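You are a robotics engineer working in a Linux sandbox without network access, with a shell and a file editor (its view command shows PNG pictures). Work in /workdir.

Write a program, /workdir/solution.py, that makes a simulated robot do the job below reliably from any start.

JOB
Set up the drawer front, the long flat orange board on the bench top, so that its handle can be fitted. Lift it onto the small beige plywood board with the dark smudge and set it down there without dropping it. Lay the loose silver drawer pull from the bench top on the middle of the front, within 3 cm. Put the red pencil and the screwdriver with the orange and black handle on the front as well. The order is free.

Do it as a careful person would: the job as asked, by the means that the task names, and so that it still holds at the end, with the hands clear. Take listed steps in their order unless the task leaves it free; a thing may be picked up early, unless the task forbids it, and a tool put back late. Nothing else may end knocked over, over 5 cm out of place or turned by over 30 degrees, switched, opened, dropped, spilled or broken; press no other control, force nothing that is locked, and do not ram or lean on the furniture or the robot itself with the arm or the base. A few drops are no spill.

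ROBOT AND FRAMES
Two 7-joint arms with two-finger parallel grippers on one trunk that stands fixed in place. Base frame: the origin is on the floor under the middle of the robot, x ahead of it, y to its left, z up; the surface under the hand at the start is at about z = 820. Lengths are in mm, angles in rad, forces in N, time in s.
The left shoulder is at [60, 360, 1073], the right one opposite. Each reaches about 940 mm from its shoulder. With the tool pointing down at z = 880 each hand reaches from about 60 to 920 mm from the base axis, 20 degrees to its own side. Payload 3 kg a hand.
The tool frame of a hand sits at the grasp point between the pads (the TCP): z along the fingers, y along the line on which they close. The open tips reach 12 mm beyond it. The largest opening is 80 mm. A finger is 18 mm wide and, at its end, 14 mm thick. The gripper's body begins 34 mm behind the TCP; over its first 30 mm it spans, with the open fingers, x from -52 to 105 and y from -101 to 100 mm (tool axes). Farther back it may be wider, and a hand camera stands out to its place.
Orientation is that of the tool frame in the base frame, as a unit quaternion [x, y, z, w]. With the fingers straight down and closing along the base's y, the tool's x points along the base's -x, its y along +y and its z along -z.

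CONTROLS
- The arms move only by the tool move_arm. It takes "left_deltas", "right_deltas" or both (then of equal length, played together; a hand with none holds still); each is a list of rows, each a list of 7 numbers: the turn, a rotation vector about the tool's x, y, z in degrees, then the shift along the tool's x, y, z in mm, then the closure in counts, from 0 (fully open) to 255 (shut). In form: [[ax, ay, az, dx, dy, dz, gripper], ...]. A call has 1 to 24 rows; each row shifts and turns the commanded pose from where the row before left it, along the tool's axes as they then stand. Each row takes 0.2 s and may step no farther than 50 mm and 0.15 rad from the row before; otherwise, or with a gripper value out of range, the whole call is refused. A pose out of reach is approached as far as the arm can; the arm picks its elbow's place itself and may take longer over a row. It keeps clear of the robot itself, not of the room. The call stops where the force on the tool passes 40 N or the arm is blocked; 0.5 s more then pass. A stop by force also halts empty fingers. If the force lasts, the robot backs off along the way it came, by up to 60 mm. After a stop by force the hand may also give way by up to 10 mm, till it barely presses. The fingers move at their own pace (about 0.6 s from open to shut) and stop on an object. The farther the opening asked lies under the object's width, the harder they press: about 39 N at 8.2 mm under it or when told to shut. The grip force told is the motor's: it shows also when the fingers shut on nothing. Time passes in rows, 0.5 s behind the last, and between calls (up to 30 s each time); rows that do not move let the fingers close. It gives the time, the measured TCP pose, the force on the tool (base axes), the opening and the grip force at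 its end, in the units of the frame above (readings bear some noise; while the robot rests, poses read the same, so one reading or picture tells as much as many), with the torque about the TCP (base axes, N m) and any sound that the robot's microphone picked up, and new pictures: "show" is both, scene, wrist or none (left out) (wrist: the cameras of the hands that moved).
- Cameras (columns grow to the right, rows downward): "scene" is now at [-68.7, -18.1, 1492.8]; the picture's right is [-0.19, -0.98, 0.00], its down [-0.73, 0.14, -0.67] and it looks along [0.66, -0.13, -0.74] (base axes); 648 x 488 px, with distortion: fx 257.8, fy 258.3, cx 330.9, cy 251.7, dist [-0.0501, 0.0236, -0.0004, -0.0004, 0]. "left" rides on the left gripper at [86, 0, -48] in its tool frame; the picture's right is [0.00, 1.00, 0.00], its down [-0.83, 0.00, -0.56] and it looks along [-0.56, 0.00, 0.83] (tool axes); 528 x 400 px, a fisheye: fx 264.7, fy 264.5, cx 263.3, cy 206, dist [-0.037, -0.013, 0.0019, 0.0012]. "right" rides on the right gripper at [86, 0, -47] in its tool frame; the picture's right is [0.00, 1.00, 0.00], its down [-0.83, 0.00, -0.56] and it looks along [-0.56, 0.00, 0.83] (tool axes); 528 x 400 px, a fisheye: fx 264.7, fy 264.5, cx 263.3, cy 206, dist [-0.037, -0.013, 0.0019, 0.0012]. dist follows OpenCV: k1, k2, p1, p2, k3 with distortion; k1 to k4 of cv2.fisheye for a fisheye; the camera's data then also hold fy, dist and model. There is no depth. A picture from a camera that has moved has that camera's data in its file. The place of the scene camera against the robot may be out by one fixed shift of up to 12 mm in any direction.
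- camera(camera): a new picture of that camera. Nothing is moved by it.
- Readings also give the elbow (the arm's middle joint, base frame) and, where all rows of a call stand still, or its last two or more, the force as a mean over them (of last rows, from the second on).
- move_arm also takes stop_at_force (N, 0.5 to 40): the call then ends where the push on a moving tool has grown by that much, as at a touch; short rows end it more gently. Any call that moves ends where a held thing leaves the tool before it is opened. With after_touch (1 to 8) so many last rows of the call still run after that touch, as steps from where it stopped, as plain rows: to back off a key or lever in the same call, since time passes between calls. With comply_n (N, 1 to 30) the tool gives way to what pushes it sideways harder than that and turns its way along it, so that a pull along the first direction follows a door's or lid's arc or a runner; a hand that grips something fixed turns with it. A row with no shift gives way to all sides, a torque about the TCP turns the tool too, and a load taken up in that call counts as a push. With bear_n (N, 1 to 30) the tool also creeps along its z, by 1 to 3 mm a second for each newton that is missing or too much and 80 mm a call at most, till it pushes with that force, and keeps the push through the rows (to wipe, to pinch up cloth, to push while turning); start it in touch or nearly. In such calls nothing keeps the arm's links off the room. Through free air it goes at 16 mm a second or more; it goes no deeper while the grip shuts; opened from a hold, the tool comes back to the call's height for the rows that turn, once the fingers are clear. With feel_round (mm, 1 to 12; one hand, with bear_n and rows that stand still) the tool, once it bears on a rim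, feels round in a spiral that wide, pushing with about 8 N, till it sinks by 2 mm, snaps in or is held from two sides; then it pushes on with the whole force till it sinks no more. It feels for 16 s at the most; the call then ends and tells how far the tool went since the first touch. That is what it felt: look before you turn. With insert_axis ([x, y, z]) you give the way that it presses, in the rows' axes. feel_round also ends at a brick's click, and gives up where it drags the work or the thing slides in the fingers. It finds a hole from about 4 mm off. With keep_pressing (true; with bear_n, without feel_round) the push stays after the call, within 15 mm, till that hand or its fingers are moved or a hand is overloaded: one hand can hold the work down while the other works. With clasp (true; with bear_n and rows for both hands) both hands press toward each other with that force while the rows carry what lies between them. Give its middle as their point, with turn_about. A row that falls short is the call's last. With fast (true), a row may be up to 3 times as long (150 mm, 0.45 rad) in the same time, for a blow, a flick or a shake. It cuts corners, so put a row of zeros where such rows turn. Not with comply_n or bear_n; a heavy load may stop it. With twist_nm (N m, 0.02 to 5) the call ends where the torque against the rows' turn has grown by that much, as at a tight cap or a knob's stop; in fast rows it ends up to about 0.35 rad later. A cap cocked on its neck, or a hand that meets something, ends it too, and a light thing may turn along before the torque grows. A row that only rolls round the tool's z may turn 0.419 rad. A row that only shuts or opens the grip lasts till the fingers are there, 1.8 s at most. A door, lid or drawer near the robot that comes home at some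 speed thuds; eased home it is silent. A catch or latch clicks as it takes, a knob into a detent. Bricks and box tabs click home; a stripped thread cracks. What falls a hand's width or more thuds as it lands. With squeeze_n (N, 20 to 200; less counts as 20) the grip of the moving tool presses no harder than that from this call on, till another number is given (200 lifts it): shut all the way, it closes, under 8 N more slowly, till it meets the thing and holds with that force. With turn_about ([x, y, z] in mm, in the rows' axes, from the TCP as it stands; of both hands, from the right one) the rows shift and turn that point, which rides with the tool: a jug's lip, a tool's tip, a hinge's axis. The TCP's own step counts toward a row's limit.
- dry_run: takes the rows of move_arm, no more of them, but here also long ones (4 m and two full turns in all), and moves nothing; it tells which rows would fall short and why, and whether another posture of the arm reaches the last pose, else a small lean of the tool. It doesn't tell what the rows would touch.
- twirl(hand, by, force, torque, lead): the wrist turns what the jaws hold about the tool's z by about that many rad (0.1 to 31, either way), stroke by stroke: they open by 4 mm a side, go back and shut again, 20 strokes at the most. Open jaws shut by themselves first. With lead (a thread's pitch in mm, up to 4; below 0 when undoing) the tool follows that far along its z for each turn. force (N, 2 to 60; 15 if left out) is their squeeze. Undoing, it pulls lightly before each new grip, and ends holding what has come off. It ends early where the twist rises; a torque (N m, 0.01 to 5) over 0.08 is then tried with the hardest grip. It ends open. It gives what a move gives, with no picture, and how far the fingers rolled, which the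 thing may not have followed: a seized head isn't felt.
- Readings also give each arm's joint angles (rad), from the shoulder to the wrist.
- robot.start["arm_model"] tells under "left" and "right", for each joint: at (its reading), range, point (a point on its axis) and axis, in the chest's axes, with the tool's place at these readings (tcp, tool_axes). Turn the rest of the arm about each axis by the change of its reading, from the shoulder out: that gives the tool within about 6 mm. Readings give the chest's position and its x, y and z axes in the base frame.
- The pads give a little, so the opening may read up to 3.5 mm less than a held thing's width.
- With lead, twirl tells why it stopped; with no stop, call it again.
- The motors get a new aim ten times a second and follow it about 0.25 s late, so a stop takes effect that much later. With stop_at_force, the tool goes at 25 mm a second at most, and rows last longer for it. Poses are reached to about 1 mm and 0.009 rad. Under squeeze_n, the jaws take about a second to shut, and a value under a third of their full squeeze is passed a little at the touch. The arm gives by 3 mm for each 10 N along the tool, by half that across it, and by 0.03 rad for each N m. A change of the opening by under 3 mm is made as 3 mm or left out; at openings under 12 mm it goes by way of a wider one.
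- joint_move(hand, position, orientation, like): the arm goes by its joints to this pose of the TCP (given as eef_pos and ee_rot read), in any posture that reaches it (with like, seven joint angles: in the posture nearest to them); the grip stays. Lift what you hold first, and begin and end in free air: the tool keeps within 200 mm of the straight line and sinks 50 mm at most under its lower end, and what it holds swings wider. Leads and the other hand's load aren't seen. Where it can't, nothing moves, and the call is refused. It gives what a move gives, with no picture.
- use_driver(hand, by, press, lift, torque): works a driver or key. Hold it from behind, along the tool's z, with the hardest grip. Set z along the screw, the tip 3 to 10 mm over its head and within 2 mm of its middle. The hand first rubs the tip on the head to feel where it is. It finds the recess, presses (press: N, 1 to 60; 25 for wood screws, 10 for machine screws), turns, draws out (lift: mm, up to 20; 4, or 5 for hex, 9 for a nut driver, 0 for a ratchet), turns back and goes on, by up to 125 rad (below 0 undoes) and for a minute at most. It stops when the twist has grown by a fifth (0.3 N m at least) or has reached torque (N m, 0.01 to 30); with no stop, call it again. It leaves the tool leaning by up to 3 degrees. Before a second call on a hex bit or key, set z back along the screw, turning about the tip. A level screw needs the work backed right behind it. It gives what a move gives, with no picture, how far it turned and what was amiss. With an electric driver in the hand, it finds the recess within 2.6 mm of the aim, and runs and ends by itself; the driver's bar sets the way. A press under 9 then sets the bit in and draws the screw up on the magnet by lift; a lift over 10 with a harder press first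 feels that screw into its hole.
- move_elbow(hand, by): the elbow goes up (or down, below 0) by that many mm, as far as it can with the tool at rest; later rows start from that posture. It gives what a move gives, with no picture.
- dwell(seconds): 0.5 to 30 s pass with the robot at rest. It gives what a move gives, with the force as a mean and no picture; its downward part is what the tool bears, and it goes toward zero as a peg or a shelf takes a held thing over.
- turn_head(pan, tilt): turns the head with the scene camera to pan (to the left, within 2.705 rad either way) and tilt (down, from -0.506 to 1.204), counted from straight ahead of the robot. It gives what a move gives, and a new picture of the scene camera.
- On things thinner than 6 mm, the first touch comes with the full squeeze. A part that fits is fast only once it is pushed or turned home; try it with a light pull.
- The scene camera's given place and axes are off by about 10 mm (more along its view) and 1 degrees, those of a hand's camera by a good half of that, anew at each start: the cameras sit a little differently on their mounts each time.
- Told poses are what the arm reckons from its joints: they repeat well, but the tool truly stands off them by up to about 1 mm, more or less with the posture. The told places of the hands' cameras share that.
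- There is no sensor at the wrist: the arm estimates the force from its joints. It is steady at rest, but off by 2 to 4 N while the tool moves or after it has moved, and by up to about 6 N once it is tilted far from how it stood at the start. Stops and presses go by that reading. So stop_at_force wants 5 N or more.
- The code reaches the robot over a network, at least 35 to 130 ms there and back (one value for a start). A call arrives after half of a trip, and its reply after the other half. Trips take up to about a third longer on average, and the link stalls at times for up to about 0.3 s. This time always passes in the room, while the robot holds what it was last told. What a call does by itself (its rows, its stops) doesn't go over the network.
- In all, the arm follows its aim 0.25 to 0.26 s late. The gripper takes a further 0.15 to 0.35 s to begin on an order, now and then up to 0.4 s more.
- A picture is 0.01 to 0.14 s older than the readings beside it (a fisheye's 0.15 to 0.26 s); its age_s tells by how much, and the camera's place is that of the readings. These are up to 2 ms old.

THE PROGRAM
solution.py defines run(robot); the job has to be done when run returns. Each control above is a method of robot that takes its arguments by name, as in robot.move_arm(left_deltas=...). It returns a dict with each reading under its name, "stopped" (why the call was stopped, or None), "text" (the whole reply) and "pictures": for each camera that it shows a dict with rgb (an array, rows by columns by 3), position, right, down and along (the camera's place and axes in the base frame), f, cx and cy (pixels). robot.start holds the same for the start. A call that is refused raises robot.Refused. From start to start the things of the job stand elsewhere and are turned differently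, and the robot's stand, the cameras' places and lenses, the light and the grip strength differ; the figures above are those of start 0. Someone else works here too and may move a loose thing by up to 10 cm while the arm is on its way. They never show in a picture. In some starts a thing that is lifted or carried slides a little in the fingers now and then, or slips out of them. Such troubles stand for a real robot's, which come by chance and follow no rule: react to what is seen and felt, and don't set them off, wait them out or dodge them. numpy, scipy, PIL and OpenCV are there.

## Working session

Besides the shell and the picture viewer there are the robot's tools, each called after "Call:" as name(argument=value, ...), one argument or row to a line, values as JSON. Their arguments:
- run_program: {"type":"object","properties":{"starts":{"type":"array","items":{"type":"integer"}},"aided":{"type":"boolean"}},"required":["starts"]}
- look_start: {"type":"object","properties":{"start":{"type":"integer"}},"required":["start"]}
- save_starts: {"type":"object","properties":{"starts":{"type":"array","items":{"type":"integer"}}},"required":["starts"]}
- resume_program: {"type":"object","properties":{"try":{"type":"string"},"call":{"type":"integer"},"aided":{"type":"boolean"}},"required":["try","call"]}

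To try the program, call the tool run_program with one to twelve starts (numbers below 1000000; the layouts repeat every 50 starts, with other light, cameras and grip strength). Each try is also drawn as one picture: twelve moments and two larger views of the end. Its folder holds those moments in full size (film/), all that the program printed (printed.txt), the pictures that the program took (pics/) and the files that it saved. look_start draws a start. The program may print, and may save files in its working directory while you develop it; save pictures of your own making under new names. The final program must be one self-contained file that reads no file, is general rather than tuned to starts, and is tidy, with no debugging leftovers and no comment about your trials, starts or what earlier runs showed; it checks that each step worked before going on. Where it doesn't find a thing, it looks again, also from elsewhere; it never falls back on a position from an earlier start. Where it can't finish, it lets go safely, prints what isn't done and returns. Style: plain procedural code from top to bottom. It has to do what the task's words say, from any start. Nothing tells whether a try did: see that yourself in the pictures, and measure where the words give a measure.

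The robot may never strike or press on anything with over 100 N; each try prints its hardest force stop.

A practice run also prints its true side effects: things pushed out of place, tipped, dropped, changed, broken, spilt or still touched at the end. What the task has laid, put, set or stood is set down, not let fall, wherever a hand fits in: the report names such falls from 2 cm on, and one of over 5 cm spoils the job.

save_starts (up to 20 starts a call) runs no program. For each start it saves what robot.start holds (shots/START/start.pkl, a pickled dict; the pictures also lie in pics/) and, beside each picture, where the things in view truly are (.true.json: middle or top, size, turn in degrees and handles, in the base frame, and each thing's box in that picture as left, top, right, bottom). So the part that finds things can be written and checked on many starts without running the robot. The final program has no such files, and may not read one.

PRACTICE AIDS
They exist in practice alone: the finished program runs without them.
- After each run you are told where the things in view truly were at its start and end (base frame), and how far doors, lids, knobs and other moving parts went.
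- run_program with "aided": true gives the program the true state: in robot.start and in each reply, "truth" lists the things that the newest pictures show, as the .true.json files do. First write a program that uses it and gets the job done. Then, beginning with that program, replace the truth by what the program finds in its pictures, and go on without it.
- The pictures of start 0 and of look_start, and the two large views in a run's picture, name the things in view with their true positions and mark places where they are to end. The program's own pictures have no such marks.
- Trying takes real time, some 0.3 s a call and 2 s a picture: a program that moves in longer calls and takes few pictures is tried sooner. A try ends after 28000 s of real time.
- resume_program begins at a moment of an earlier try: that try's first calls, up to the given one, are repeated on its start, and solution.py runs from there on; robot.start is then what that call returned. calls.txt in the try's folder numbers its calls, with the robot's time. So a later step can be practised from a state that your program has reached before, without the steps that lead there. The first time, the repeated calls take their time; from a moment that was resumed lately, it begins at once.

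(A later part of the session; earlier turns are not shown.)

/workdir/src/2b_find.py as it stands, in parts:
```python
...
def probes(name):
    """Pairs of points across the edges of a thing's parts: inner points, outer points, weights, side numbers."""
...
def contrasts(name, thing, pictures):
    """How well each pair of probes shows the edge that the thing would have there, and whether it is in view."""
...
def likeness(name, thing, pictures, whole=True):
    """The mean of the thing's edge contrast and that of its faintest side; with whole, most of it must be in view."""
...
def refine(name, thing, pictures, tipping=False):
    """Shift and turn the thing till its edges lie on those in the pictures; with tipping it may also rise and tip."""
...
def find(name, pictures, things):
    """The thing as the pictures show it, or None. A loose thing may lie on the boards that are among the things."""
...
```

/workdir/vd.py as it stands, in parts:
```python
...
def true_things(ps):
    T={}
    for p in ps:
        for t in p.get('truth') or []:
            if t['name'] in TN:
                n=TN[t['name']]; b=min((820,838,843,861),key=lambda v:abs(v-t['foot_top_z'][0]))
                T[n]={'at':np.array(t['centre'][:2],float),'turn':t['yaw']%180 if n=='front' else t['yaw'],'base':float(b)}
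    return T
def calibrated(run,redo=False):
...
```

Call:
run_program(
  starts=[4,5,6,9,10,11,12,14],
  aided=true,
)

```text
start 4: the program ran to its end; ended at 244 s after 135 calls; force stops 0; side effects: none; picture: runs/015_start4/film.png
truly, at the start (base frame, mm): taped drawer front middle [517.0, -312.0, 831.0], turned 92.0 degrees; plywood board middle [505.0, 258.0, 829.0], turned 57.0 degrees; drawer pull middle [690.0, -78.0, 825.0], turned -90.0 degrees; pencil middle [723.0, 309.0, 824.0], turned -28.0 degrees; cross screwdriver middle [753.0, 436.0, 835.0], turned -165.0 degrees
truly, at the end (base frame, mm): taped drawer front middle [507.0, 215.0, 849.0], turned 99.0 degrees; plywood board middle [504.0, 258.0, 829.0], turned 57.0 degrees; drawer pull middle [508.0, 216.0, 866.0], turned -81.0 degrees; pencil middle [534.0, 46.0, 865.0], turned -81.0 degrees; cross screwdriver middle [478.0, 394.0, 876.0], turned 130.0 degrees; drill chuck middle [1058.0, -222.0, 1021.0], turned to 0.0 degrees (shut 0.0, open 360.0); screw tub middle [1110.0, 330.0, 865.0], turned -90.0 degrees
truly, parts that move: drill chuck turns from 0 (shut) to 360 (open) degrees: 0 at the start, 0 to 0 on the way, 0 at the end; second runner screw slides from 0 (shut) to 12 (open) mm: 0 at the start, 0 to 0 on the way, 0 at the end; first runner screw slides from 0 (shut) to 12 (open) mm: 0 at the start, 0 to 0 on the way, 0 at the end; drill battery release button turns from 0 (shut) to 12 (open) degrees: -0 at the start, -0 to -0 on the way, -0 at the end
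The front is on the plywood with all three things on it.
max elbow y 444.4

start 5: the program ran to its end; ended at 242 s after 137 calls; force stops 0; side effects: none; picture: runs/015_start5/film.png
truly, at the start (base frame, mm): taped drawer front middle [520.0, -330.0, 831.0], turned -90.0 degrees; plywood board middle [591.0, 170.0, 829.0], turned 3.0 degrees; drawer pull middle [795.0, 21.0, 825.0], turned -90.0 degrees; pencil middle [750.0, 200.0, 824.0], turned -90.0 degrees; cross screwdriver middle [787.0, 383.0, 835.0], turned 20.0 degrees
truly, at the end (base frame, mm): taped drawer front middle [589.0, 169.0, 849.0], turned -86.0 degrees; plywood board middle [591.0, 171.0, 829.0], turned 4.0 degrees; drawer pull middle [592.0, 170.0, 866.0], turned -83.0 degrees; pencil middle [604.0, -2.0, 865.0], turned -86.0 degrees; cross screwdriver middle [574.0, 346.0, 876.0], turned 79.0 degrees; drill chuck middle [1108.0, -222.0, 1021.0], turned to 0.0 degrees (shut 0.0, open 360.0)
truly, parts that move: first runner screw slides from 0 (shut) to 12 (open) mm: 0 at the start, 0 to 0 on the way, 0 at the end; drill chuck turns from 0 (shut) to 360 (open) degrees: 0 at the start, 0 to 0 on the way, 0 at the end; second runner screw slides from 0 (shut) to 12 (open) mm: 0 at the start, 0 to 0 on the way, 0 at the end; third runner screw slides from 0 (shut) to 12 (open) mm: 0 at the start, 0 to 0 on the way, 0 at the end; spare battery release button turns from 0 (shut) to 12 (open) degrees: -0 at the start, -0 to -0 on the way, -0 at the end
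The front is on the plywood with all three things on it.
max elbow y 378.1

start 6: the program ran to its end; ended at 291 s after 151 calls; force stops 0; side effects: none; picture: runs/015_start6/film.png
truly, at the start (base frame, mm): taped drawer front middle [554.0, -352.0, 831.0], turned -96.0 degrees; plywood board middle [530.0, 150.0, 829.0], turned -90.0 degrees; drawer pull middle [751.0, -92.0, 825.0], turned -90.0 degrees; pencil middle [751.0, 283.0, 824.0], turned -29.0 degrees; cross screwdriver middle [765.0, 408.0, 835.0], turned 157.0 degrees
truly, at the end (base frame, mm): taped drawer front middle [530.0, 149.0, 849.0], turned -90.0 degrees; drawer pull middle [531.0, 148.0, 866.0], turned -89.0 degrees; pencil middle [530.0, -25.0, 865.0], turned -90.0 degrees; cross screwdriver middle [531.0, 329.0, 876.0], turned 90.0 degrees
truly, parts that move: drill chuck turns from 0 (shut) to 360 (open) degrees: 0 at the start, 0 to 0 on the way, 0 at the end; second runner screw slides from 0 (shut) to 12 (open) mm: 0 at the start, 0 to 0 on the way, 0 at the end; third runner screw slides from 0 (shut) to 12 (open) mm: 0 at the start, 0 to 0 on the way, 0 at the end; first runner screw slides from 0 (shut) to 12 (open) mm: 0 at the start, 0 to 0 on the way, 0 at the end; drill battery release button turns from 0 (shut) to 12 (open) degrees: -0 at the start, -0 to -0 on the way, -0 at the end
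The screwdriver is not where it was seen; looking again.
The front is on the plywood with all three things on it.
max elbow y 471.0

start 9: the program ran to its end; ended at 277 s after 151 calls; force stops 0; side effects: none; picture: runs/015_start9/film.png
truly, at the start (base frame, mm): taped drawer front middle [520.0, -330.0, 831.0], turned -90.0 degrees; plywood board middle [560.0, 182.0, 829.0], turned 170.0 degrees; drawer pull middle [748.0, -198.0, 825.0], turned -90.0 degrees; pencil middle [747.0, 167.0, 824.0], turned 87.0 degrees; cross screwdriver middle [868.0, 394.0, 835.0], turned 45.0 degrees; first runner screw middle [795.0, -490.0, 847.0], slid to 0.0 (shut 0.0, open 12.0)
truly, at the end (base frame, mm): taped drawer front middle [564.0, 179.0, 849.0], turned -89.0 degrees; plywood board middle [560.0, 183.0, 829.0], turned 170.0 degrees; drawer pull middle [566.0, 179.0, 866.0], turned -89.0 degrees; pencil middle [569.0, -5.0, 865.0], turned 91.0 degrees; cross screwdriver middle [560.0, 358.0, 876.0], turned 76.0 degrees; drill chuck middle [1108.0, -222.0, 1021.0], turned to 0.0 degrees (shut 0.0, open 360.0)
truly, parts that move: first runner screw slides from 0 (shut) to 12 (open) mm: 0 at the start, 0 to 0 on the way, 0 at the end; drill chuck turns from 0 (shut) to 360 (open) degrees: 0 at the start, 0 to 0 on the way, 0 at the end; second runner screw slides from 0 (shut) to 12 (open) mm: 0 at the start, 0 to 0 on the way, 0 at the end; third runner screw slides from 0 (shut) to 12 (open) mm: 0 at the start, 0 to 0 on the way, 0 at the end; drill battery release button turns from 0 (shut) to 12 (open) degrees: -0 at the start, -0 to -0 on the way, -0 at the end
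The pencil is not where it was seen; looking again.
The front is on the plywood with all three things on it.
max elbow y 380.9

start 10: the program ran to its end; ended at 284 s after 147 calls; force stops 0; side effects: none; picture: runs/015_start10/film.png
truly, at the start (base frame, mm): taped drawer front middle [522.0, -344.0, 831.0], turned -89.0 degrees; plywood board middle [502.0, 113.0, 829.0], turned 22.0 degrees; drawer pull middle [710.0, -110.0, 825.0], turned -90.0 degrees; pencil middle [720.0, 157.0, 824.0], turned 45.0 degrees; cross screwdriver middle [810.0, 337.0, 835.0], turned -120.0 degrees
truly, at the end (base frame, mm): taped drawer front middle [503.0, 112.0, 849.0], turned -90.0 degrees; plywood board middle [502.0, 113.0, 829.0], turned 23.0 degrees; drawer pull middle [505.0, 116.0, 866.0], turned -89.0 degrees; pencil middle [501.0, -12.0, 865.0], turned 46.0 degrees; cross screwdriver middle [501.0, 290.0, 876.0], turned -119.0 degrees; drill chuck middle [1058.0, -222.0, 1021.0], turned to 0.0 degrees (shut 0.0, open 360.0); screw tub middle [1110.0, 330.0, 865.0], turned -90.0 degrees
truly, parts that move: first runner screw slides from 0 (shut) to 12 (open) mm: 0 at the start, 0 to 0 on the way, 0 at the end; drill chuck turns from 0 (shut) to 360 (open) degrees: 0 at the start, 0 to 0 on the way, 0 at the end; second runner screw slides from 0 (shut) to 12 (open) mm: 0 at the start, 0 to 0 on the way, 0 at the end; third runner screw slides from 0 (shut) to 12 (open) mm: 0 at the start, 0 to 0 on the way, 0 at the end; drill battery release button turns from 0 (shut) to 12 (open) degrees: -0 at the start, -0 to -0 on the way, -0 at the end
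The screwdriver is not where it was seen; looking again.
The front is on the plywood with all three things on it.
max elbow y 404.0

start 11: the program ran to its end; ended at 285 s after 150 calls; force stops 0; side effects: none; picture: runs/015_start11/film.png
truly, at the start (base frame, mm): taped drawer front middle [470.0, -330.0, 831.0], turned -90.0 degrees; plywood board middle [545.0, 127.0, 829.0], turned 128.0 degrees; drawer pull middle [732.0, -87.0, 825.0], turned -90.0 degrees; pencil middle [700.0, 200.0, 824.0], turned -90.0 degrees; cross screwdriver middle [762.0, 352.0, 835.0], turned 99.0 degrees
truly, at the end (base frame, mm): taped drawer front middle [545.0, 122.0, 849.0], turned -90.0 degrees; plywood board middle [545.0, 127.0, 829.0], turned 129.0 degrees; drawer pull middle [548.0, 122.0, 866.0], turned -89.0 degrees; pencil middle [549.0, -53.0, 865.0], turned -90.0 degrees; cross screwdriver middle [545.0, 302.0, 876.0], turned 91.0 degrees; drill chuck middle [1058.0, -222.0, 1021.0], turned to 0.0 degrees (shut 0.0, open 360.0); screw tub middle [1110.0, 330.0, 865.0], turned -90.0 degrees
truly, parts that move: drill chuck turns from 0 (shut) to 360 (open) degrees: 0 at the start, 0 to 0 on the way, 0 at the end; first runner screw slides from 0 (shut) to 12 (open) mm: 0 at the start, 0 to 0 on the way, 0 at the end; second runner screw slides from 0 (shut) to 12 (open) mm: 0 at the start, 0 to 0 on the way, 0 at the end; drill battery release button turns from 0 (shut) to 12 (open) degrees: -0 at the start, -0 to -0 on the way, -0 at the end; drill trigger slides from 0 (shut) to 8 (open) mm: -0 at the start, -0 to -0 on the way, -0 at the end; spare battery release button turns from 0 (shut) to 12 (open) degrees: -0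 at the start, -0 to -0 on the way, -0 at the end; direction switch slides from 0 (shut) to 8 (open) mm: 0 at the start, 0 to 0 on the way, 0 at the end
The pencil is not where it was seen; looking again.
The front is on the plywood with all three things on it.
max elbow y 395.1

start 12: the program ran to its end; ended at 249 s after 139 calls; force stops 0; side effects: none; picture: runs/015_start12/film.png
truly, at the start (base frame, mm): taped drawer front middle [523.0, -415.0, 831.0], turned 94.0 degrees; plywood board middle [530.0, 108.0, 829.0], turned -110.0 degrees; drawer pull middle [689.0, -56.0, 825.0], turned -90.0 degrees; pencil middle [725.0, 236.0, 824.0], turned -67.0 degrees; cross screwdriver middle [810.0, 407.0, 835.0], turned 20.0 degrees
truly, at the end (base frame, mm): taped drawer front middle [531.0, 105.0, 849.0], turned 90.0 degrees; plywood board middle [530.0, 108.0, 829.0], turned -110.0 degrees; drawer pull middle [533.0, 110.0, 866.0], turned -89.0 degrees; pencil middle [532.0, -65.0, 865.0], turned -90.0 degrees; cross screwdriver middle [529.0, 283.0, 876.0], turned 61.0 degrees; drill chuck middle [1058.0, -222.0, 1021.0], turned to 0.0 degrees (shut 0.0, open 360.0); screw tub middle [1110.0, 330.0, 865.0], turned -90.0 degrees
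truly, parts that move: drill chuck turns from 0 (shut) to 360 (open) degrees: 0 at the start, 0 to 0 on the way, 0 at the end; first runner screw slides from 0 (shut) to 12 (open) mm: 0 at the start, 0 to 0 on the way, 0 at the end; second runner screw slides from 0 (shut) to 12 (open) mm: 0 at the start, 0 to 0 on the way, 0 at the end; drill battery release button turns from 0 (shut) to 12 (open) degrees: -0 at the start, -0 to -0 on the way, -0 at the end
The front is on the plywood with all three things on it.
max elbow y 403.0

start 14: the program ran to its end; ended at 246 s after 137 calls; force stops 0; side effects: none; picture: runs/015_start14/film.png
truly, at the start (base frame, mm): taped drawer front middle [420.0, -280.0, 831.0], turned -90.0 degrees; plywood board middle [437.0, 208.0, 829.0], turned -71.0 degrees; drawer pull middle [597.0, -95.0, 825.0], turned -90.0 degrees; pencil middle [646.0, 227.0, 824.0], turned -5.0 degrees; cross screwdriver middle [750.0, 446.0, 835.0], turned 4.0 degrees
truly, at the end (base frame, mm): taped drawer front middle [439.0, 204.0, 849.0], turned -90.0 degrees; plywood board middle [438.0, 208.0, 829.0], turned -71.0 degrees; drawer pull middle [442.0, 206.0, 866.0], turned -89.0 degrees; pencil middle [442.0, 33.0, 865.0], turned -90.0 degrees; cross screwdriver middle [441.0, 380.0, 876.0], turned 90.0 degrees; drill chuck middle [1008.0, -172.0, 1021.0], turned to 0.0 degrees (shut 0.0, open 360.0); screw tub middle [1060.0, 380.0, 865.0], turned -90.0 degrees; first runner screw middle [695.0, -440.0, 847.0], slid to 0.0 (shut 0.0, open 12.0); drill battery release button middle [1047.0, -176.0, 845.0], turned to -0.0 degrees (shut 0.0, open 12.0); cordless drill middle [1102.0, -180.0, 958.0],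 turned 175.0 degrees
truly, parts that move: second runner screw slides from 0 (shut) to 12 (open) mm: 0 at the start, 0 to 0 on the way, 0 at the end; first runner screw slides from 0 (shut) to 12 (open) mm: 0 at the start, 0 to 0 on the way, 0 at the end; drill chuck turns from 0 (shut) to 360 (open) degrees: 0 at the start, 0 to 0 on the way, 0 at the end; drill battery release button turns from 0 (shut) to 12 (open) degrees: -0 at the start, -0 to -0 on the way, -0 at the end; drill trigger slides from 0 (shut) to 8 (open) mm: -0 at the start, -0 to -0 on the way, -0 at the end; first nail slides from 0 (shut) to 14 (open) mm: 0 at the start, 0 to 0 on the way, 0 at the end; third runner screw slides from 0 (shut) to 12 (open) mm: 0 at the start, 0 to 0 on the way, 0 at the end
The front is on the plywood with all three things on it.
max elbow y 478.1
```

```bash
cd /workdir; cat > stats.py <<'E'
import sys,re,collections,numpy as np
F=collections.defaultdict(list)
for run in sys.argv[1:]:
    L=open(run+'/log.txt').read().split('\n')
    for i,l in enumerate(L):
        m=re.match(r'\s+(FIND|AGAIN) (\w+) (\S+) (\S+)',l)
        if m:
            if 'None' in l or (m[1]=='FIND' and m[3]!='4'): print(run[5:],l.strip(),'|',L[i-1].strip()[:80] if 'TRUTH' in L[i-1] else '')
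            if 'None' not in l:
                e=re.search(r'err \[(.*)\]',l); F[m[1],m[2]].append([float(m[4])]+([abs(float(x)) for x in e[1].split()] if e else [0,0]))
        elif 'stopped' in l or '<' in l or '-> None' in l: print(run[5:],l[:110],'...',l[l.find('stopped'):][:130] if 'stopped' in l else l[l.find('<'):][:200])
for k in sorted(F): a=np.array(F[k]); print(k,len(a),'min like %.2f'%a[:,0].min(),'max err',a[:,1:].max(0))
E
python3 stats.py runs/015_*
```

```text
015_start10 AGAIN screwdriver None 0.04 shift 15.5 5.1 err [-36.8 -49.6] 4.6 | TRUTH screwdriver [ 820.  279.  835. -120.    0.]
015_start11 AGAIN pencil None 0.00 shift 7.7 -3.4 err [65.4 16.3] -3.6 | TRUTH pencil [691. 256. 824. -90.   0.]
015_start6 AGAIN screwdriver None 0.00 shift 7.2 1.6 err [68.  19.8] 1.8 | TRUTH screwdriver [829. 395. 835. 156.   0.]
015_start9 AGAIN pencil None 0.02 shift 9.0 0.4 err [ 68.4 -25.5] 0.9 | TRUTH pencil [712. 110. 824.  86.   0.]
('AGAIN', 'front') 8 min like 0.47 max err [1.7 1.9]
('AGAIN', 'pencil') 18 min like 0.78 max err [8.7 1.2]
('AGAIN', 'plywood') 8 min like 0.54 max err [1.6 1.5]
('AGAIN', 'pull') 16 min like 0.48 max err [3.2 2. ]
('AGAIN', 'screwdriver') 18 min like 0.49 max err [4.3 0.9]
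('FIND', 'front') 44 min like 0.35 max err [2.8 3.5]
('FIND', 'pencil') 44 min like 0.60 max err [8.9 1.4]
('FIND', 'plywood') 8 min like 0.66 max err [1.6 1.4]
('FIND', 'pull') 44 min like 0.42 max err [2.1 3. ]
('FIND', 'screwdriver') 44 min like 0.57 max err [2.2 1.8]
```

View /workdir/runs/015_start10/film.png

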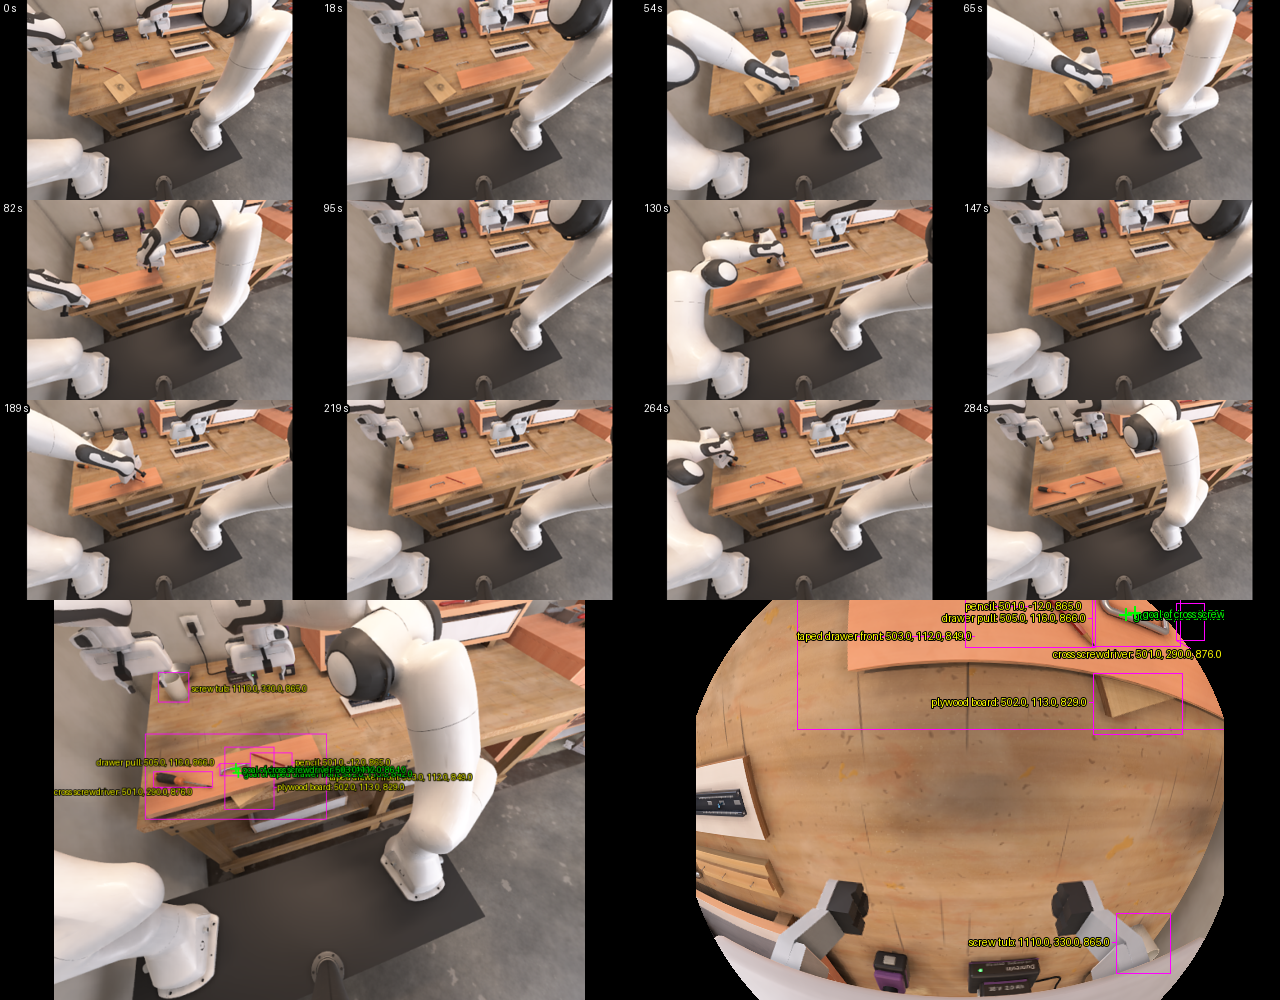

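```bash
cd /workdir && grep -H "FIND front" runs/015_*/log.txt | sort -k5 | awk '$5<0.6' | head -12; cat > t_front.py <<'E'
from vd import *
ims=[]
for run in sys.argv[1:]:
    P=calibrated(run); S=[p for p in P if 'survey' in p['who']]
    for g in (S[:4],S[-4:]):
        t=refine('front',true_things(g)['front'],g,True); c,seen=contrasts('front',t,g); sides=probes('front')[3]
        print(run,'%.2f z%.1f s%.1f'%(likeness('front',t,g),t['base'],t['slope']*300),[(int((seen&(sides==s)).sum()),round(float(c[seen&(sides==s)].mean()),2)) for s in range(4)],'clip %.2f'%(g[1]['rgb'][...,0]>251).mean())
    ims.append(S[1]['rgb'][:,:,::-1])
while len(ims)%3: ims.append(ims[0]*0)
cv2.imwrite('v/a.png',np.vstack([np.hstack(ims[i:i+3]) for i in range(0,len(ims),3)]))
E
python3 t_front.py runs/015_*
```

```text
runs/015_start11/log.txt:   FIND front 4 0.35 [ 466.5 -328.3] 90 z820 err [-1.7 -3.5] 0.0
runs/015_start12/log.txt:   FIND front 4 0.51 [ 524.  -412.1] 94 z820 err [ 2.8 -1.2] 0.1
runs/015_start11/log.txt:   FIND front 4 0.51 [546.2 120.5] 90 z838 err [1.5 1.2] 0.3
runs/015_start14/log.txt:   FIND front 4 0.55 [ 422.7 -280.9] 90 z820 err [0.9 2.7] -0.1
runs/015_start4/log.txt:   FIND front 4 0.55 [ 518.3 -311.5] 92 z820 err [ 0.4 -1.3] -0.2
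runs/015_start11/log.txt:   FIND front 4 0.55 [546.3 120.8] 90 z838 err [1.2 1.3] 0.4
runs/015_start10/log.txt:   FIND front 4 0.57 [ 524.7 -342.3] 91 z820 err [-1.6  2.7] -0.3
runs/015_start11/log.txt:   FIND front 4 0.57 [546.3 121.2] 90 z838 err [0.8 1.3] 0.4
runs/015_start11/log.txt:   FIND front 4 0.58 [546.2 121.3] 90 z838 err [0.7 1.2] 0.3
runs/015_start6/log.txt:   FIND front 4 0.59 [ 555.9 -351.5] 84 z820 err [-0.7  1.8] 0.4
runs/015_start10 0.57 z819.9 s-1.1 [(244, 0.55), (70, 0.62), (244, 0.59), (70, 0.63)] clip 0.00
runs/015_start10 0.62 z840.2 s0.9 [(244, 0.56), (70, 0.75), (244, 0.81), (70, 0.62)] clip 0.00
runs/015_start11 0.50 z827.9 s-1.0 [(244, 0.5), (70, 0.39), (244, 0.89), (70, 0.38)] clip 0.22
runs/015_start11 0.59 z839.7 s-1.5 [(244, 0.6), (70, 0.8), (244, 0.57), (70, 0.58)] clip 0.20
runs/015_start12 0.51 z819.5 s-1.5 [(244, 0.55), (70, 0.57), (244, 0.49), (70, 0.54)] clip 0.00
runs/015_start12 0.64 z838.2 s0.0 [(244, 0.67), (70, 0.75), (244, 0.62), (70, 0.69)] clip 0.00
runs/015_start14 0.56 z821.3 s1.1 [(244, 0.56), (53, 0.53), (103, 0.76), (70, 0.52)] clip 0.18
runs/015_start14 0.68 z839.1 s-3.0 [(244, 0.68), (60, 0.89), (121, 0.91), (69, 0.61)] clip 0.01
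runs/015_start4 0.56 z821.6 s0.8 [(244, 0.61), (70, 0.58), (244, 0.54), (70, 0.63)] clip 0.03
runs/015_start4 0.75 z840.5 s-0.2 [(244, 0.81), (62, 0.9), (235, 0.78), (70, 0.7)] clip 0.00
runs/015_start5 0.62 z822.5 s-0.5 [(244, 0.55), (70, 0.66), (244, 0.86), (70, 0.65)] clip 0.00
runs/015_start5 0.72 z840.5 s-3.3 [(244, 0.77), (70, 0.96), (244, 0.72), (70, 0.69)] clip 0.00
runs/015_start6 0.60 z823.5 s0.2 [(244, 0.56), (70, 0.62), (244, 0.71), (70, 0.61)] clip 0.00
runs/015_start6 0.67 z839.4 s-0.9 [(244, 0.6), (70, 0.96), (244, 0.87), (70, 0.61)] clip 0.01
runs/015_start9 0.64 z821.1 s2.3 [(244, 0.57), (70, 0.64), (244, 0.88), (70, 0.64)] clip 0.00
runs/015_start9 0.65 z840.1 s-2.9 [(244, 0.68), (70, 0.95), (244, 0.65), (70, 0.6)] clip 0.00
```

Call:
run_program(
  starts=[15,16,17,18,19,20,21,22],
  aided=true,
)

```text
start 15: the program ran to its end; ended at 247 s after 134 calls; force stops 0; side effects: none; picture: runs/016_start15/film.png
truly, at the start (base frame, mm): taped drawer front middle [517.0, -356.0, 831.0], turned 88.0 degrees; plywood board middle [510.0, 105.0, 829.0], turned -122.0 degrees; drawer pull middle [771.0, -155.0, 825.0], turned -90.0 degrees; pencil middle [719.0, 150.0, 824.0], turned 134.0 degrees; cross screwdriver middle [818.0, 344.0, 835.0], turned -36.0 degrees
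truly, at the end (base frame, mm): taped drawer front middle [512.0, 103.0, 849.0], turned 90.0 degrees; plywood board middle [510.0, 105.0, 829.0], turned -122.0 degrees; drawer pull middle [514.0, 102.0, 866.0], turned -89.0 degrees; pencil middle [513.0, -81.0, 865.0], turned 90.0 degrees; cross screwdriver middle [509.0, 274.0, 876.0], turned 76.0 degrees; drill chuck middle [1058.0, -222.0, 1021.0], turned to 0.0 degrees (shut 0.0, open 360.0); screw tub middle [1110.0, 330.0, 865.0], turned -90.0 degrees
truly, parts that move: drill chuck turns from 0 (shut) to 360 (open) degrees: 0 at the start, 0 to 0 on the way, 0 at the end; first runner screw slides from 0 (shut) to 12 (open) mm: 0 at the start, 0 to 0 on the way, 0 at the end; second runner screw slides from 0 (shut) to 12 (open) mm: 0 at the start, 0 to 0 on the way, 0 at the end; drill battery release button turns from 0 (shut) to 12 (open) degrees: -0 at the start, -0 to -0 on the way, -0 at the end; drill trigger slides from 0 (shut) to 8 (open) mm: -0 at the start, -0 to -0 on the way, -0 at the end; spare battery release button turns from 0 (shut) to 12 (open) degrees: -0 at the start, -0 to -0 on the way, -0 at the end
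The front is on the plywood with all three things on it.
max elbow y 397.1

start 16: the program ran to its end; ended at 289 s after 149 calls; force stops 0; side effects: none; picture: runs/016_start16/film.png
truly, at the start (base frame, mm): taped drawer front middle [420.0, -330.0, 831.0], turned -90.0 degrees; plywood board middle [482.0, 111.0, 829.0], turned -12.0 degrees; drawer pull middle [676.0, -237.0, 825.0], turned -90.0 degrees; pencil middle [645.0, 176.0, 824.0], turned -80.0 degrees; cross screwdriver middle [733.0, 340.0, 835.0], turned -100.0 degrees; first runner screw middle [695.0, -490.0, 847.0], slid to 0.0 (shut 0.0, open 12.0); drill chuck middle [1008.0, -222.0, 1021.0], turned to 0.0 degrees (shut 0.0, open 360.0)
truly, at the end (base frame, mm): taped drawer front middle [480.0, 109.0, 849.0], turned -90.0 degrees; plywood board middle [482.0, 111.0, 829.0], turned -12.0 degrees; drawer pull middle [482.0, 108.0, 866.0], turned -90.0 degrees; pencil middle [480.0, -64.0, 865.0], turned -90.0 degrees; cross screwdriver middle [486.0, 288.0, 876.0], turned -86.0 degrees; drill chuck middle [1008.0, -222.0, 1021.0], turned to 0.0 degrees (shut 0.0, open 360.0); screw tub middle [1060.0, 330.0, 865.0], turned -90.0 degrees; drill trigger middle [1079.0, -228.0, 970.0], slid to -0.0 (shut 0.0, open 8.0); drill battery release button middle [1047.0, -226.0, 845.0], turned to -0.0 degrees (shut 0.0, open 12.0); direction switch middle [1104.0, -227.0, 986.0], slid to 0.0 (shut 0.0, open 8.0); cordless drill middle [1102.0, -230.0, 958.0], turned 175.0 degrees
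truly, parts that move: first runner screw slides from 0 (shut) to 12 (open) mm: 0 at the start, 0 to 0 on the way, 0 at the end; drill chuck turns from 0 (shut) to 360 (open) degrees: 0 at the start, 0 to 0 on the way, 0 at the end; drill battery release button turns from 0 (shut) to 12 (open) degrees: -0 at the start, -0 to -0 on the way, -0 at the end; drill trigger slides from 0 (shut) to 8 (open) mm: -0 at the start, -0 to -0 on the way, -0 at the end; direction switch slides from 0 (shut) to 8 (open) mm: 0 at the start, 0 to 0 on the way, 0 at the end; second runner screw slides from 0 (shut) to 12 (open) mm: 0 at the start, 0 to 0 on the way, 0 at the end
The screwdriver is not where it was seen; looking again.
The front is on the plywood with all three things on it.
max elbow y 369.1

start 17: the program ran to its end; ended at 249 s after 134 calls; force stops 0; side effects: none; picture: runs/016_start17/film.png
truly, at the start (base frame, mm): taped drawer front middle [470.0, -330.0, 831.0], turned -90.0 degrees; plywood board middle [532.0, 124.0, 829.0], turned -89.0 degrees; drawer pull middle [658.0, -187.0, 825.0], turned -90.0 degrees; pencil middle [700.0, 113.0, 824.0], turned 23.0 degrees; cross screwdriver middle [762.0, 337.0, 835.0], turned 69.0 degrees
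truly, at the end (base frame, mm): taped drawer front middle [527.0, 122.0, 849.0], turned -89.0 degrees; drawer pull middle [529.0, 122.0, 866.0], turned -89.0 degrees; pencil middle [523.0, -3.0, 865.0], turned 46.0 degrees; cross screwdriver middle [527.0, 300.0, 876.0], turned 76.0 degrees; drill chuck middle [1058.0, -222.0, 1021.0], turned to 0.0 degrees (shut 0.0, open 360.0); screw tub middle [1110.0, 330.0, 865.0], turned -90.0 degrees
truly, parts that move: drill chuck turns from 0 (shut) to 360 (open) degrees: 0 at the start, 0 to 0 on the way, 0 at the end; first runner screw slides from 0 (shut) to 12 (open) mm: 0 at the start, 0 to 0 on the way, 0 at the end; second runner screw slides from 0 (shut) to 12 (open) mm: 0 at the start, 0 to 0 on the way, 0 at the end; third runner screw slides from 0 (shut) to 12 (open) mm: 0 at the start, 0 to 0 on the way, 0 at the end; drill battery release button turns from 0 (shut) to 12 (open) degrees: -0 at the start, -0 to -0 on the way, -0 at the end
The front is on the plywood with all three things on it.
max elbow y 368.1

start 18: the program ran to its end; ended at 342 s after 163 calls; force stops 0; side effects: none; picture: runs/016_start18/film.png
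truly, at the start (base frame, mm): taped drawer front middle [450.0, -331.0, 831.0], turned 82.0 degrees; plywood board middle [424.0, 233.0, 829.0], turned 78.0 degrees; drawer pull middle [659.0, 117.0, 825.0], turned -90.0 degrees; pencil middle [632.0, 280.0, 824.0], turned 164.0 degrees; cross screwdriver middle [653.0, 480.0, 835.0], turned -160.0 degrees
truly, at the end (base frame, mm): taped drawer front middle [423.0, 230.0, 849.0], turned 90.0 degrees; plywood board middle [425.0, 233.0, 829.0], turned 78.0 degrees; drawer pull middle [424.0, 231.0, 866.0], turned -89.0 degrees; pencil middle [423.0, 47.0, 865.0], turned 90.0 degrees; cross screwdriver middle [425.0, 408.0, 876.0], turned 89.0 degrees; first runner screw middle [695.0, -440.0, 847.0], slid to 0.0 (shut 0.0, open 12.0)
truly, parts that move: first runner screw slides from 0 (shut) to 12 (open) mm: 0 at the start, 0 to 0 on the way, 0 at the end; drill chuck turns from 0 (shut) to 360 (open) degrees: 0 at the start, 0 to 0 on the way, 0 at the end; second runner screw slides from 0 (shut) to 12 (open) mm: 0 at the start, 0 to 0 on the way, 0 at the end; drill battery release button turns from 0 (shut) to 12 (open) degrees: -0 at the start, -0 to -0 on the way, -0 at the end; drill trigger slides from 0 (shut) to 8 (open) mm: -0 at the start, -0 to -0 on the way, -0 at the end; first nail slides from 0 (shut) to 14 (open) mm: 0 at the start, 0 to 0 on the way, 0 at the end; direction switch slides from 0 (shut) to 8 (open) mm: 0 at the start, 0 to 0 on the way, 0 at the end; third runner screw slides from 0 (shut) to 12 (open) mm: 0 at the start, 0 to 0 on the way, 0 at the end
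The front is on the plywood with all three things on it.
max elbow y 463.1

start 19: the program ran to its end; ended at 255 s after 135 calls; force stops 0; side effects: none; picture: runs/016_start19/film.png
truly, at the start (base frame, mm): taped drawer front middle [497.0, -329.0, 831.0], turned 89.0 degrees; plywood board middle [482.0, 163.0, 829.0], turned 113.0 degrees; drawer pull middle [695.0, -90.0, 825.0], turned -90.0 degrees; pencil middle [694.0, 168.0, 824.0], turned 35.0 degrees; cross screwdriver middle [729.0, 268.0, 835.0], turned 178.0 degrees; first runner screw middle [745.0, -490.0, 847.0], slid to 0.0 (shut 0.0, open 12.0); drill chuck middle [1058.0, -222.0, 1021.0], turned to 0.0 degrees (shut 0.0, open 360.0); side panel middle [745.0, -600.0, 835.0], turned -90.0 degrees; second runner screw middle [745.0, -620.0, 847.0], slid to 0.0 (shut 0.0, open 12.0)
truly, at the end (base frame, mm): taped drawer front middle [483.0, 163.0, 849.0], turned 90.0 degrees; plywood board middle [482.0, 164.0, 829.0], turned 113.0 degrees; drawer pull middle [483.0, 165.0, 866.0], turned -89.0 degrees; pencil middle [476.0, 39.0, 865.0], turned 45.0 degrees; cross screwdriver middle [480.0, 345.0, 876.0], turned 92.0 degrees; drill chuck middle [1058.0, -222.0, 1021.0], turned to 0.0 degrees (shut 0.0, open 360.0); screw tub middle [1110.0, 330.0, 865.0], turned -90.0 degrees
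truly, parts that move: first runner screw slides from 0 (shut) to 12 (open) mm: 0 at the start, 0 to 0 on the way, 0 at the end; drill chuck turns from 0 (shut) to 360 (open) degrees: 0 at the start, 0 to 0 on the way, 0 at the end; second runner screw slides from 0 (shut) to 12 (open) mm: 0 at the start, 0 to 0 on the way, 0 at the end; drill battery release button turns from 0 (shut) to 12 (open) degrees: -0 at the start, -0 to -0 on the way, -0 at the end
The front is on the plywood with all three things on it.
max elbow y 383.0

start 20: the program ran to its end; ended at 248 s after 137 calls; force stops 0; side effects: none; picture: runs/016_start20/film.png
truly, at the start (base frame, mm): taped drawer front middle [466.0, -333.0, 831.0], turned 90.0 degrees; plywood board middle [469.0, 192.0, 829.0], turned -100.0 degrees; drawer pull middle [726.0, -191.0, 825.0], turned -90.0 degrees; pencil middle [695.0, 126.0, 824.0], turned 159.0 degrees; cross screwdriver middle [747.0, 284.0, 835.0], turned 87.0 degrees; side panel middle [745.0, -550.0, 835.0], turned -90.0 degrees; second runner screw middle [745.0, -570.0, 847.0], slid to 0.0 (shut 0.0, open 12.0); third runner screw middle [745.0, -645.0, 847.0], slid to 0.0 (shut 0.0, open 12.0); drill chuck middle [1058.0, -172.0, 1021.0], turned to 0.0 degrees (shut 0.0, open 360.0); cleat middle [910.0, -540.0, 834.0], turned -90.0 degrees
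truly, at the end (base frame, mm): taped drawer front middle [470.0, 189.0, 849.0], turned 90.0 degrees; plywood board middle [469.0, 192.0, 829.0], turned -100.0 degrees; drawer pull middle [470.0, 188.0, 866.0], turned -90.0 degrees; pencil middle [468.0, 9.0, 865.0], turned 90.0 degrees; cross screwdriver middle [469.0, 373.0, 876.0], turned 91.0 degrees; drill chuck middle [1058.0, -172.0, 1021.0], turned to 0.0 degrees (shut 0.0, open 360.0); first runner screw middle [745.0, -440.0, 847.0], slid to 0.0 (shut 0.0, open 12.0); drill trigger middle [1129.0, -178.0, 970.0], slid to -0.0 (shut 0.0, open 8.0); screw tub middle [1110.0, 380.0, 865.0], turned -90.0 degrees
truly, parts that move: second runner screw slides from 0 (shut) to 12 (open) mm: 0 at the start, 0 to 0 on the way, 0 at the end; third runner screw slides from 0 (shut) to 12 (open) mm: 0 at the start, 0 to 0 on the way, 0 at the end; drill chuck turns from 0 (shut) to 360 (open) degrees: 0 at the start, 0 to 0 on the way, 0 at the end; first runner screw slides from 0 (shut) to 12 (open) mm: 0 at the start, 0 to 0 on the way, 0 at the end; first nail slides from 0 (shut) to 14 (open) mm: 0 at the start, 0 to 0 on the way, 0 at the end; drill trigger slides from 0 (shut) to 8 (open) mm: -0 at the start, -0 to -0 on the way, -0 at the end; drill battery release button turns from 0 (shut) to 12 (open) degrees: -0 at the start, -0 to -0 on the way, -0 at the end
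The front is on the plywood with all three things on it.
max elbow y 424.1

start 21: the program ran to its end; ended at 281 s after 150 calls; force stops 0; side effects: none; picture: runs/016_start21/film.png
truly, at the start (base frame, mm): taped drawer front middle [520.0, -330.0, 831.0], turned -90.0 degrees; plywood board middle [543.0, 161.0, 829.0], turned 5.0 degrees; drawer pull middle [742.0, -115.0, 825.0], turned -90.0 degrees; pencil middle [735.0, 195.0, 824.0], turned -95.0 degrees; cross screwdriver middle [846.0, 369.0, 835.0], turned 127.0 degrees
truly, at the end (base frame, mm): taped drawer front middle [545.0, 161.0, 849.0], turned -90.0 degrees; plywood board middle [543.0, 162.0, 829.0], turned 5.0 degrees; drawer pull middle [547.0, 162.0, 866.0], turned -89.0 degrees; pencil middle [546.0, -10.0, 865.0], turned -90.0 degrees; cross screwdriver middle [545.0, 341.0, 876.0], turned 121.0 degrees; drill chuck middle [1108.0, -222.0, 1021.0], turned to 0.0 degrees (shut 0.0, open 360.0)
truly, parts that move: first runner screw slides from 0 (shut) to 12 (open) mm: 0 at the start, 0 to 0 on the way, 0 at the end; drill chuck turns from 0 (shut) to 360 (open) degrees: 0 at the start, 0 to 0 on the way, 0 at the end; second runner screw slides from 0 (shut) to 12 (open) mm: 0 at the start, 0 to 0 on the way, 0 at the end; third runner screw slides from 0 (shut) to 12 (open) mm: 0 at the start, 0 to 0 on the way, 0 at the end; drill battery release button turns from 0 (shut) to 12 (open) degrees: -0 at the start, -0 to -0 on the way, -0 at the end; drill trigger slides from 0 (shut) to 8 (open) mm: -0 at the start, -0 to -0 on the way, -0 at the end
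The pencil is not where it was seen; looking again.
The front is on the plywood with all three things on it.
max elbow y 435.0

start 22: the program ran to its end; ended at 290 s after 151 calls; force stops 0; side effects: none; picture: runs/016_start22/film.png
truly, at the start (base frame, mm): taped drawer front middle [514.0, -377.0, 831.0], turned -83.0 degrees; plywood board middle [496.0, 207.0, 829.0], turned -96.0 degrees; drawer pull middle [672.0, 30.0, 825.0], turned -90.0 degrees; pencil middle [644.0, 244.0, 824.0], turned -112.0 degrees; cross screwdriver middle [767.0, 415.0, 835.0], turned 15.0 degrees
truly, at the end (base frame, mm): taped drawer front middle [498.0, 203.0, 849.0], turned -86.0 degrees; plywood board middle [496.0, 208.0, 829.0], turned -95.0 degrees; drawer pull middle [498.0, 205.0, 866.0], turned -85.0 degrees; pencil middle [508.0, 32.0, 865.0], turned -86.0 degrees; cross screwdriver middle [482.0, 378.0, 876.0], turned 65.0 degrees; drill chuck middle [1058.0, -222.0, 1021.0], turned to 0.0 degrees (shut 0.0, open 360.0); screw tub middle [1110.0, 330.0, 865.0], turned -90.0 degrees
truly, parts that move: first runner screw slides from 0 (shut) to 12 (open) mm: 0 at the start, 0 to 0 on the way, 0 at the end; drill chuck turns from 0 (shut) to 360 (open) degrees: 0 at the start, 0 to 0 on the way, 0 at the end; second runner screw slides from 0 (shut) to 12 (open) mm: 0 at the start, 0 to 0 on the way, 0 at the end; third runner screw slides from 0 (shut) to 12 (open) mm: 0 at the start, 0 to 0 on the way, 0 at the end
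The pencil is not where it was seen; looking again.
The front is on the plywood with all three things on it.
max elbow y 453.0
```

```bash
cd /workdir && wc -l src/* && python3 stats.py runs/016_*
```

```text
  164 src/1_base.py
   33 src/2_stub.py
  136 src/2a_camera.py
  212 src/2b_find.py
  198 src/3_plan.py
  223 src/4_job.py
   53 src/9_debug.py
 1019 total
016_start16 AGAIN screwdriver None -0.04 shift 4.0 3.7 err [-14.4  83.5] 9.6 | TRUTH screwdriver [ 648.  346.  836. -107.   41.]
016_start18 FIND front 4 None | 
016_start18 FIND plywood 4 None | 
016_start18 FIND front 6 None | 
016_start18 FIND plywood 6 None | 
016_start18 FIND front 8 0.73 [421.2 229.3] 90 z838 err [-0.7  1.8] -0.4 | 
016_start18 FIND front 4 None | 
016_start18 FIND plywood 4 None | 
016_start18 FIND front 6 None | 
016_start18 FIND plywood 6 None | 
016_start18 FIND front 8 0.71 [421.2 229.4] 90 z838 err [-0.6  1.8] -0.3 | 
016_start18 FIND front 4 None | 
016_start18 FIND plywood 4 None | 
016_start18 FIND front 6 None | 
016_start18 FIND plywood 6 None | 
016_start18 FIND front 8 0.71 [421.3 229.4] 90 z838 err [-0.6  1.7] -0.3 | 
016_start18 FIND front 4 None | 
016_start18 FIND plywood 4 None | 
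016_start18 FIND front 6 None | 
016_start18 FIND plywood 6 None | 
016_start18 FIND front 8 0.73 [421.2 229.4] 90 z838 err [-0.6  1.8] -0.3 | 
016_start21 AGAIN pencil None 0.02 shift 10.3 7.4 err [ 64.3 -17.1] 7.4 | TRUTH pencil [752. 257. 824. -95.   0.]
016_start22 AGAIN pencil None 0.01 shift 2.4 3.6 err [-81.  -33.4] 4.1 | TRUTH pencil [ 639.  151.  824. -113.    0.]
('AGAIN', 'front') 8 min like 0.57 max err [3.  1.9]
('AGAIN', 'pencil') 18 min like 0.81 max err [9.  1.9]
('AGAIN', 'plywood') 8 min like 0.57 max err [3.2 1.9]
('AGAIN', 'pull') 16 min like 0.50 max err [2.1 2.5]
('AGAIN', 'screwdriver') 17 min like 0.51 max err [7.  3.9]
('FIND', 'front') 43 min like 0.53 max err [2.  2.8]
('FIND', 'pencil') 43 min like 0.56 max err [7.3 1.9]
('FIND', 'plywood') 8 min like 0.67 max err [1.6 1.7]
('FIND', 'pull') 43 min like 0.54 max err [1.4 2.6]
('FIND', 'screwdriver') 43 min like 0.58 max err [3.4 2.9]
```

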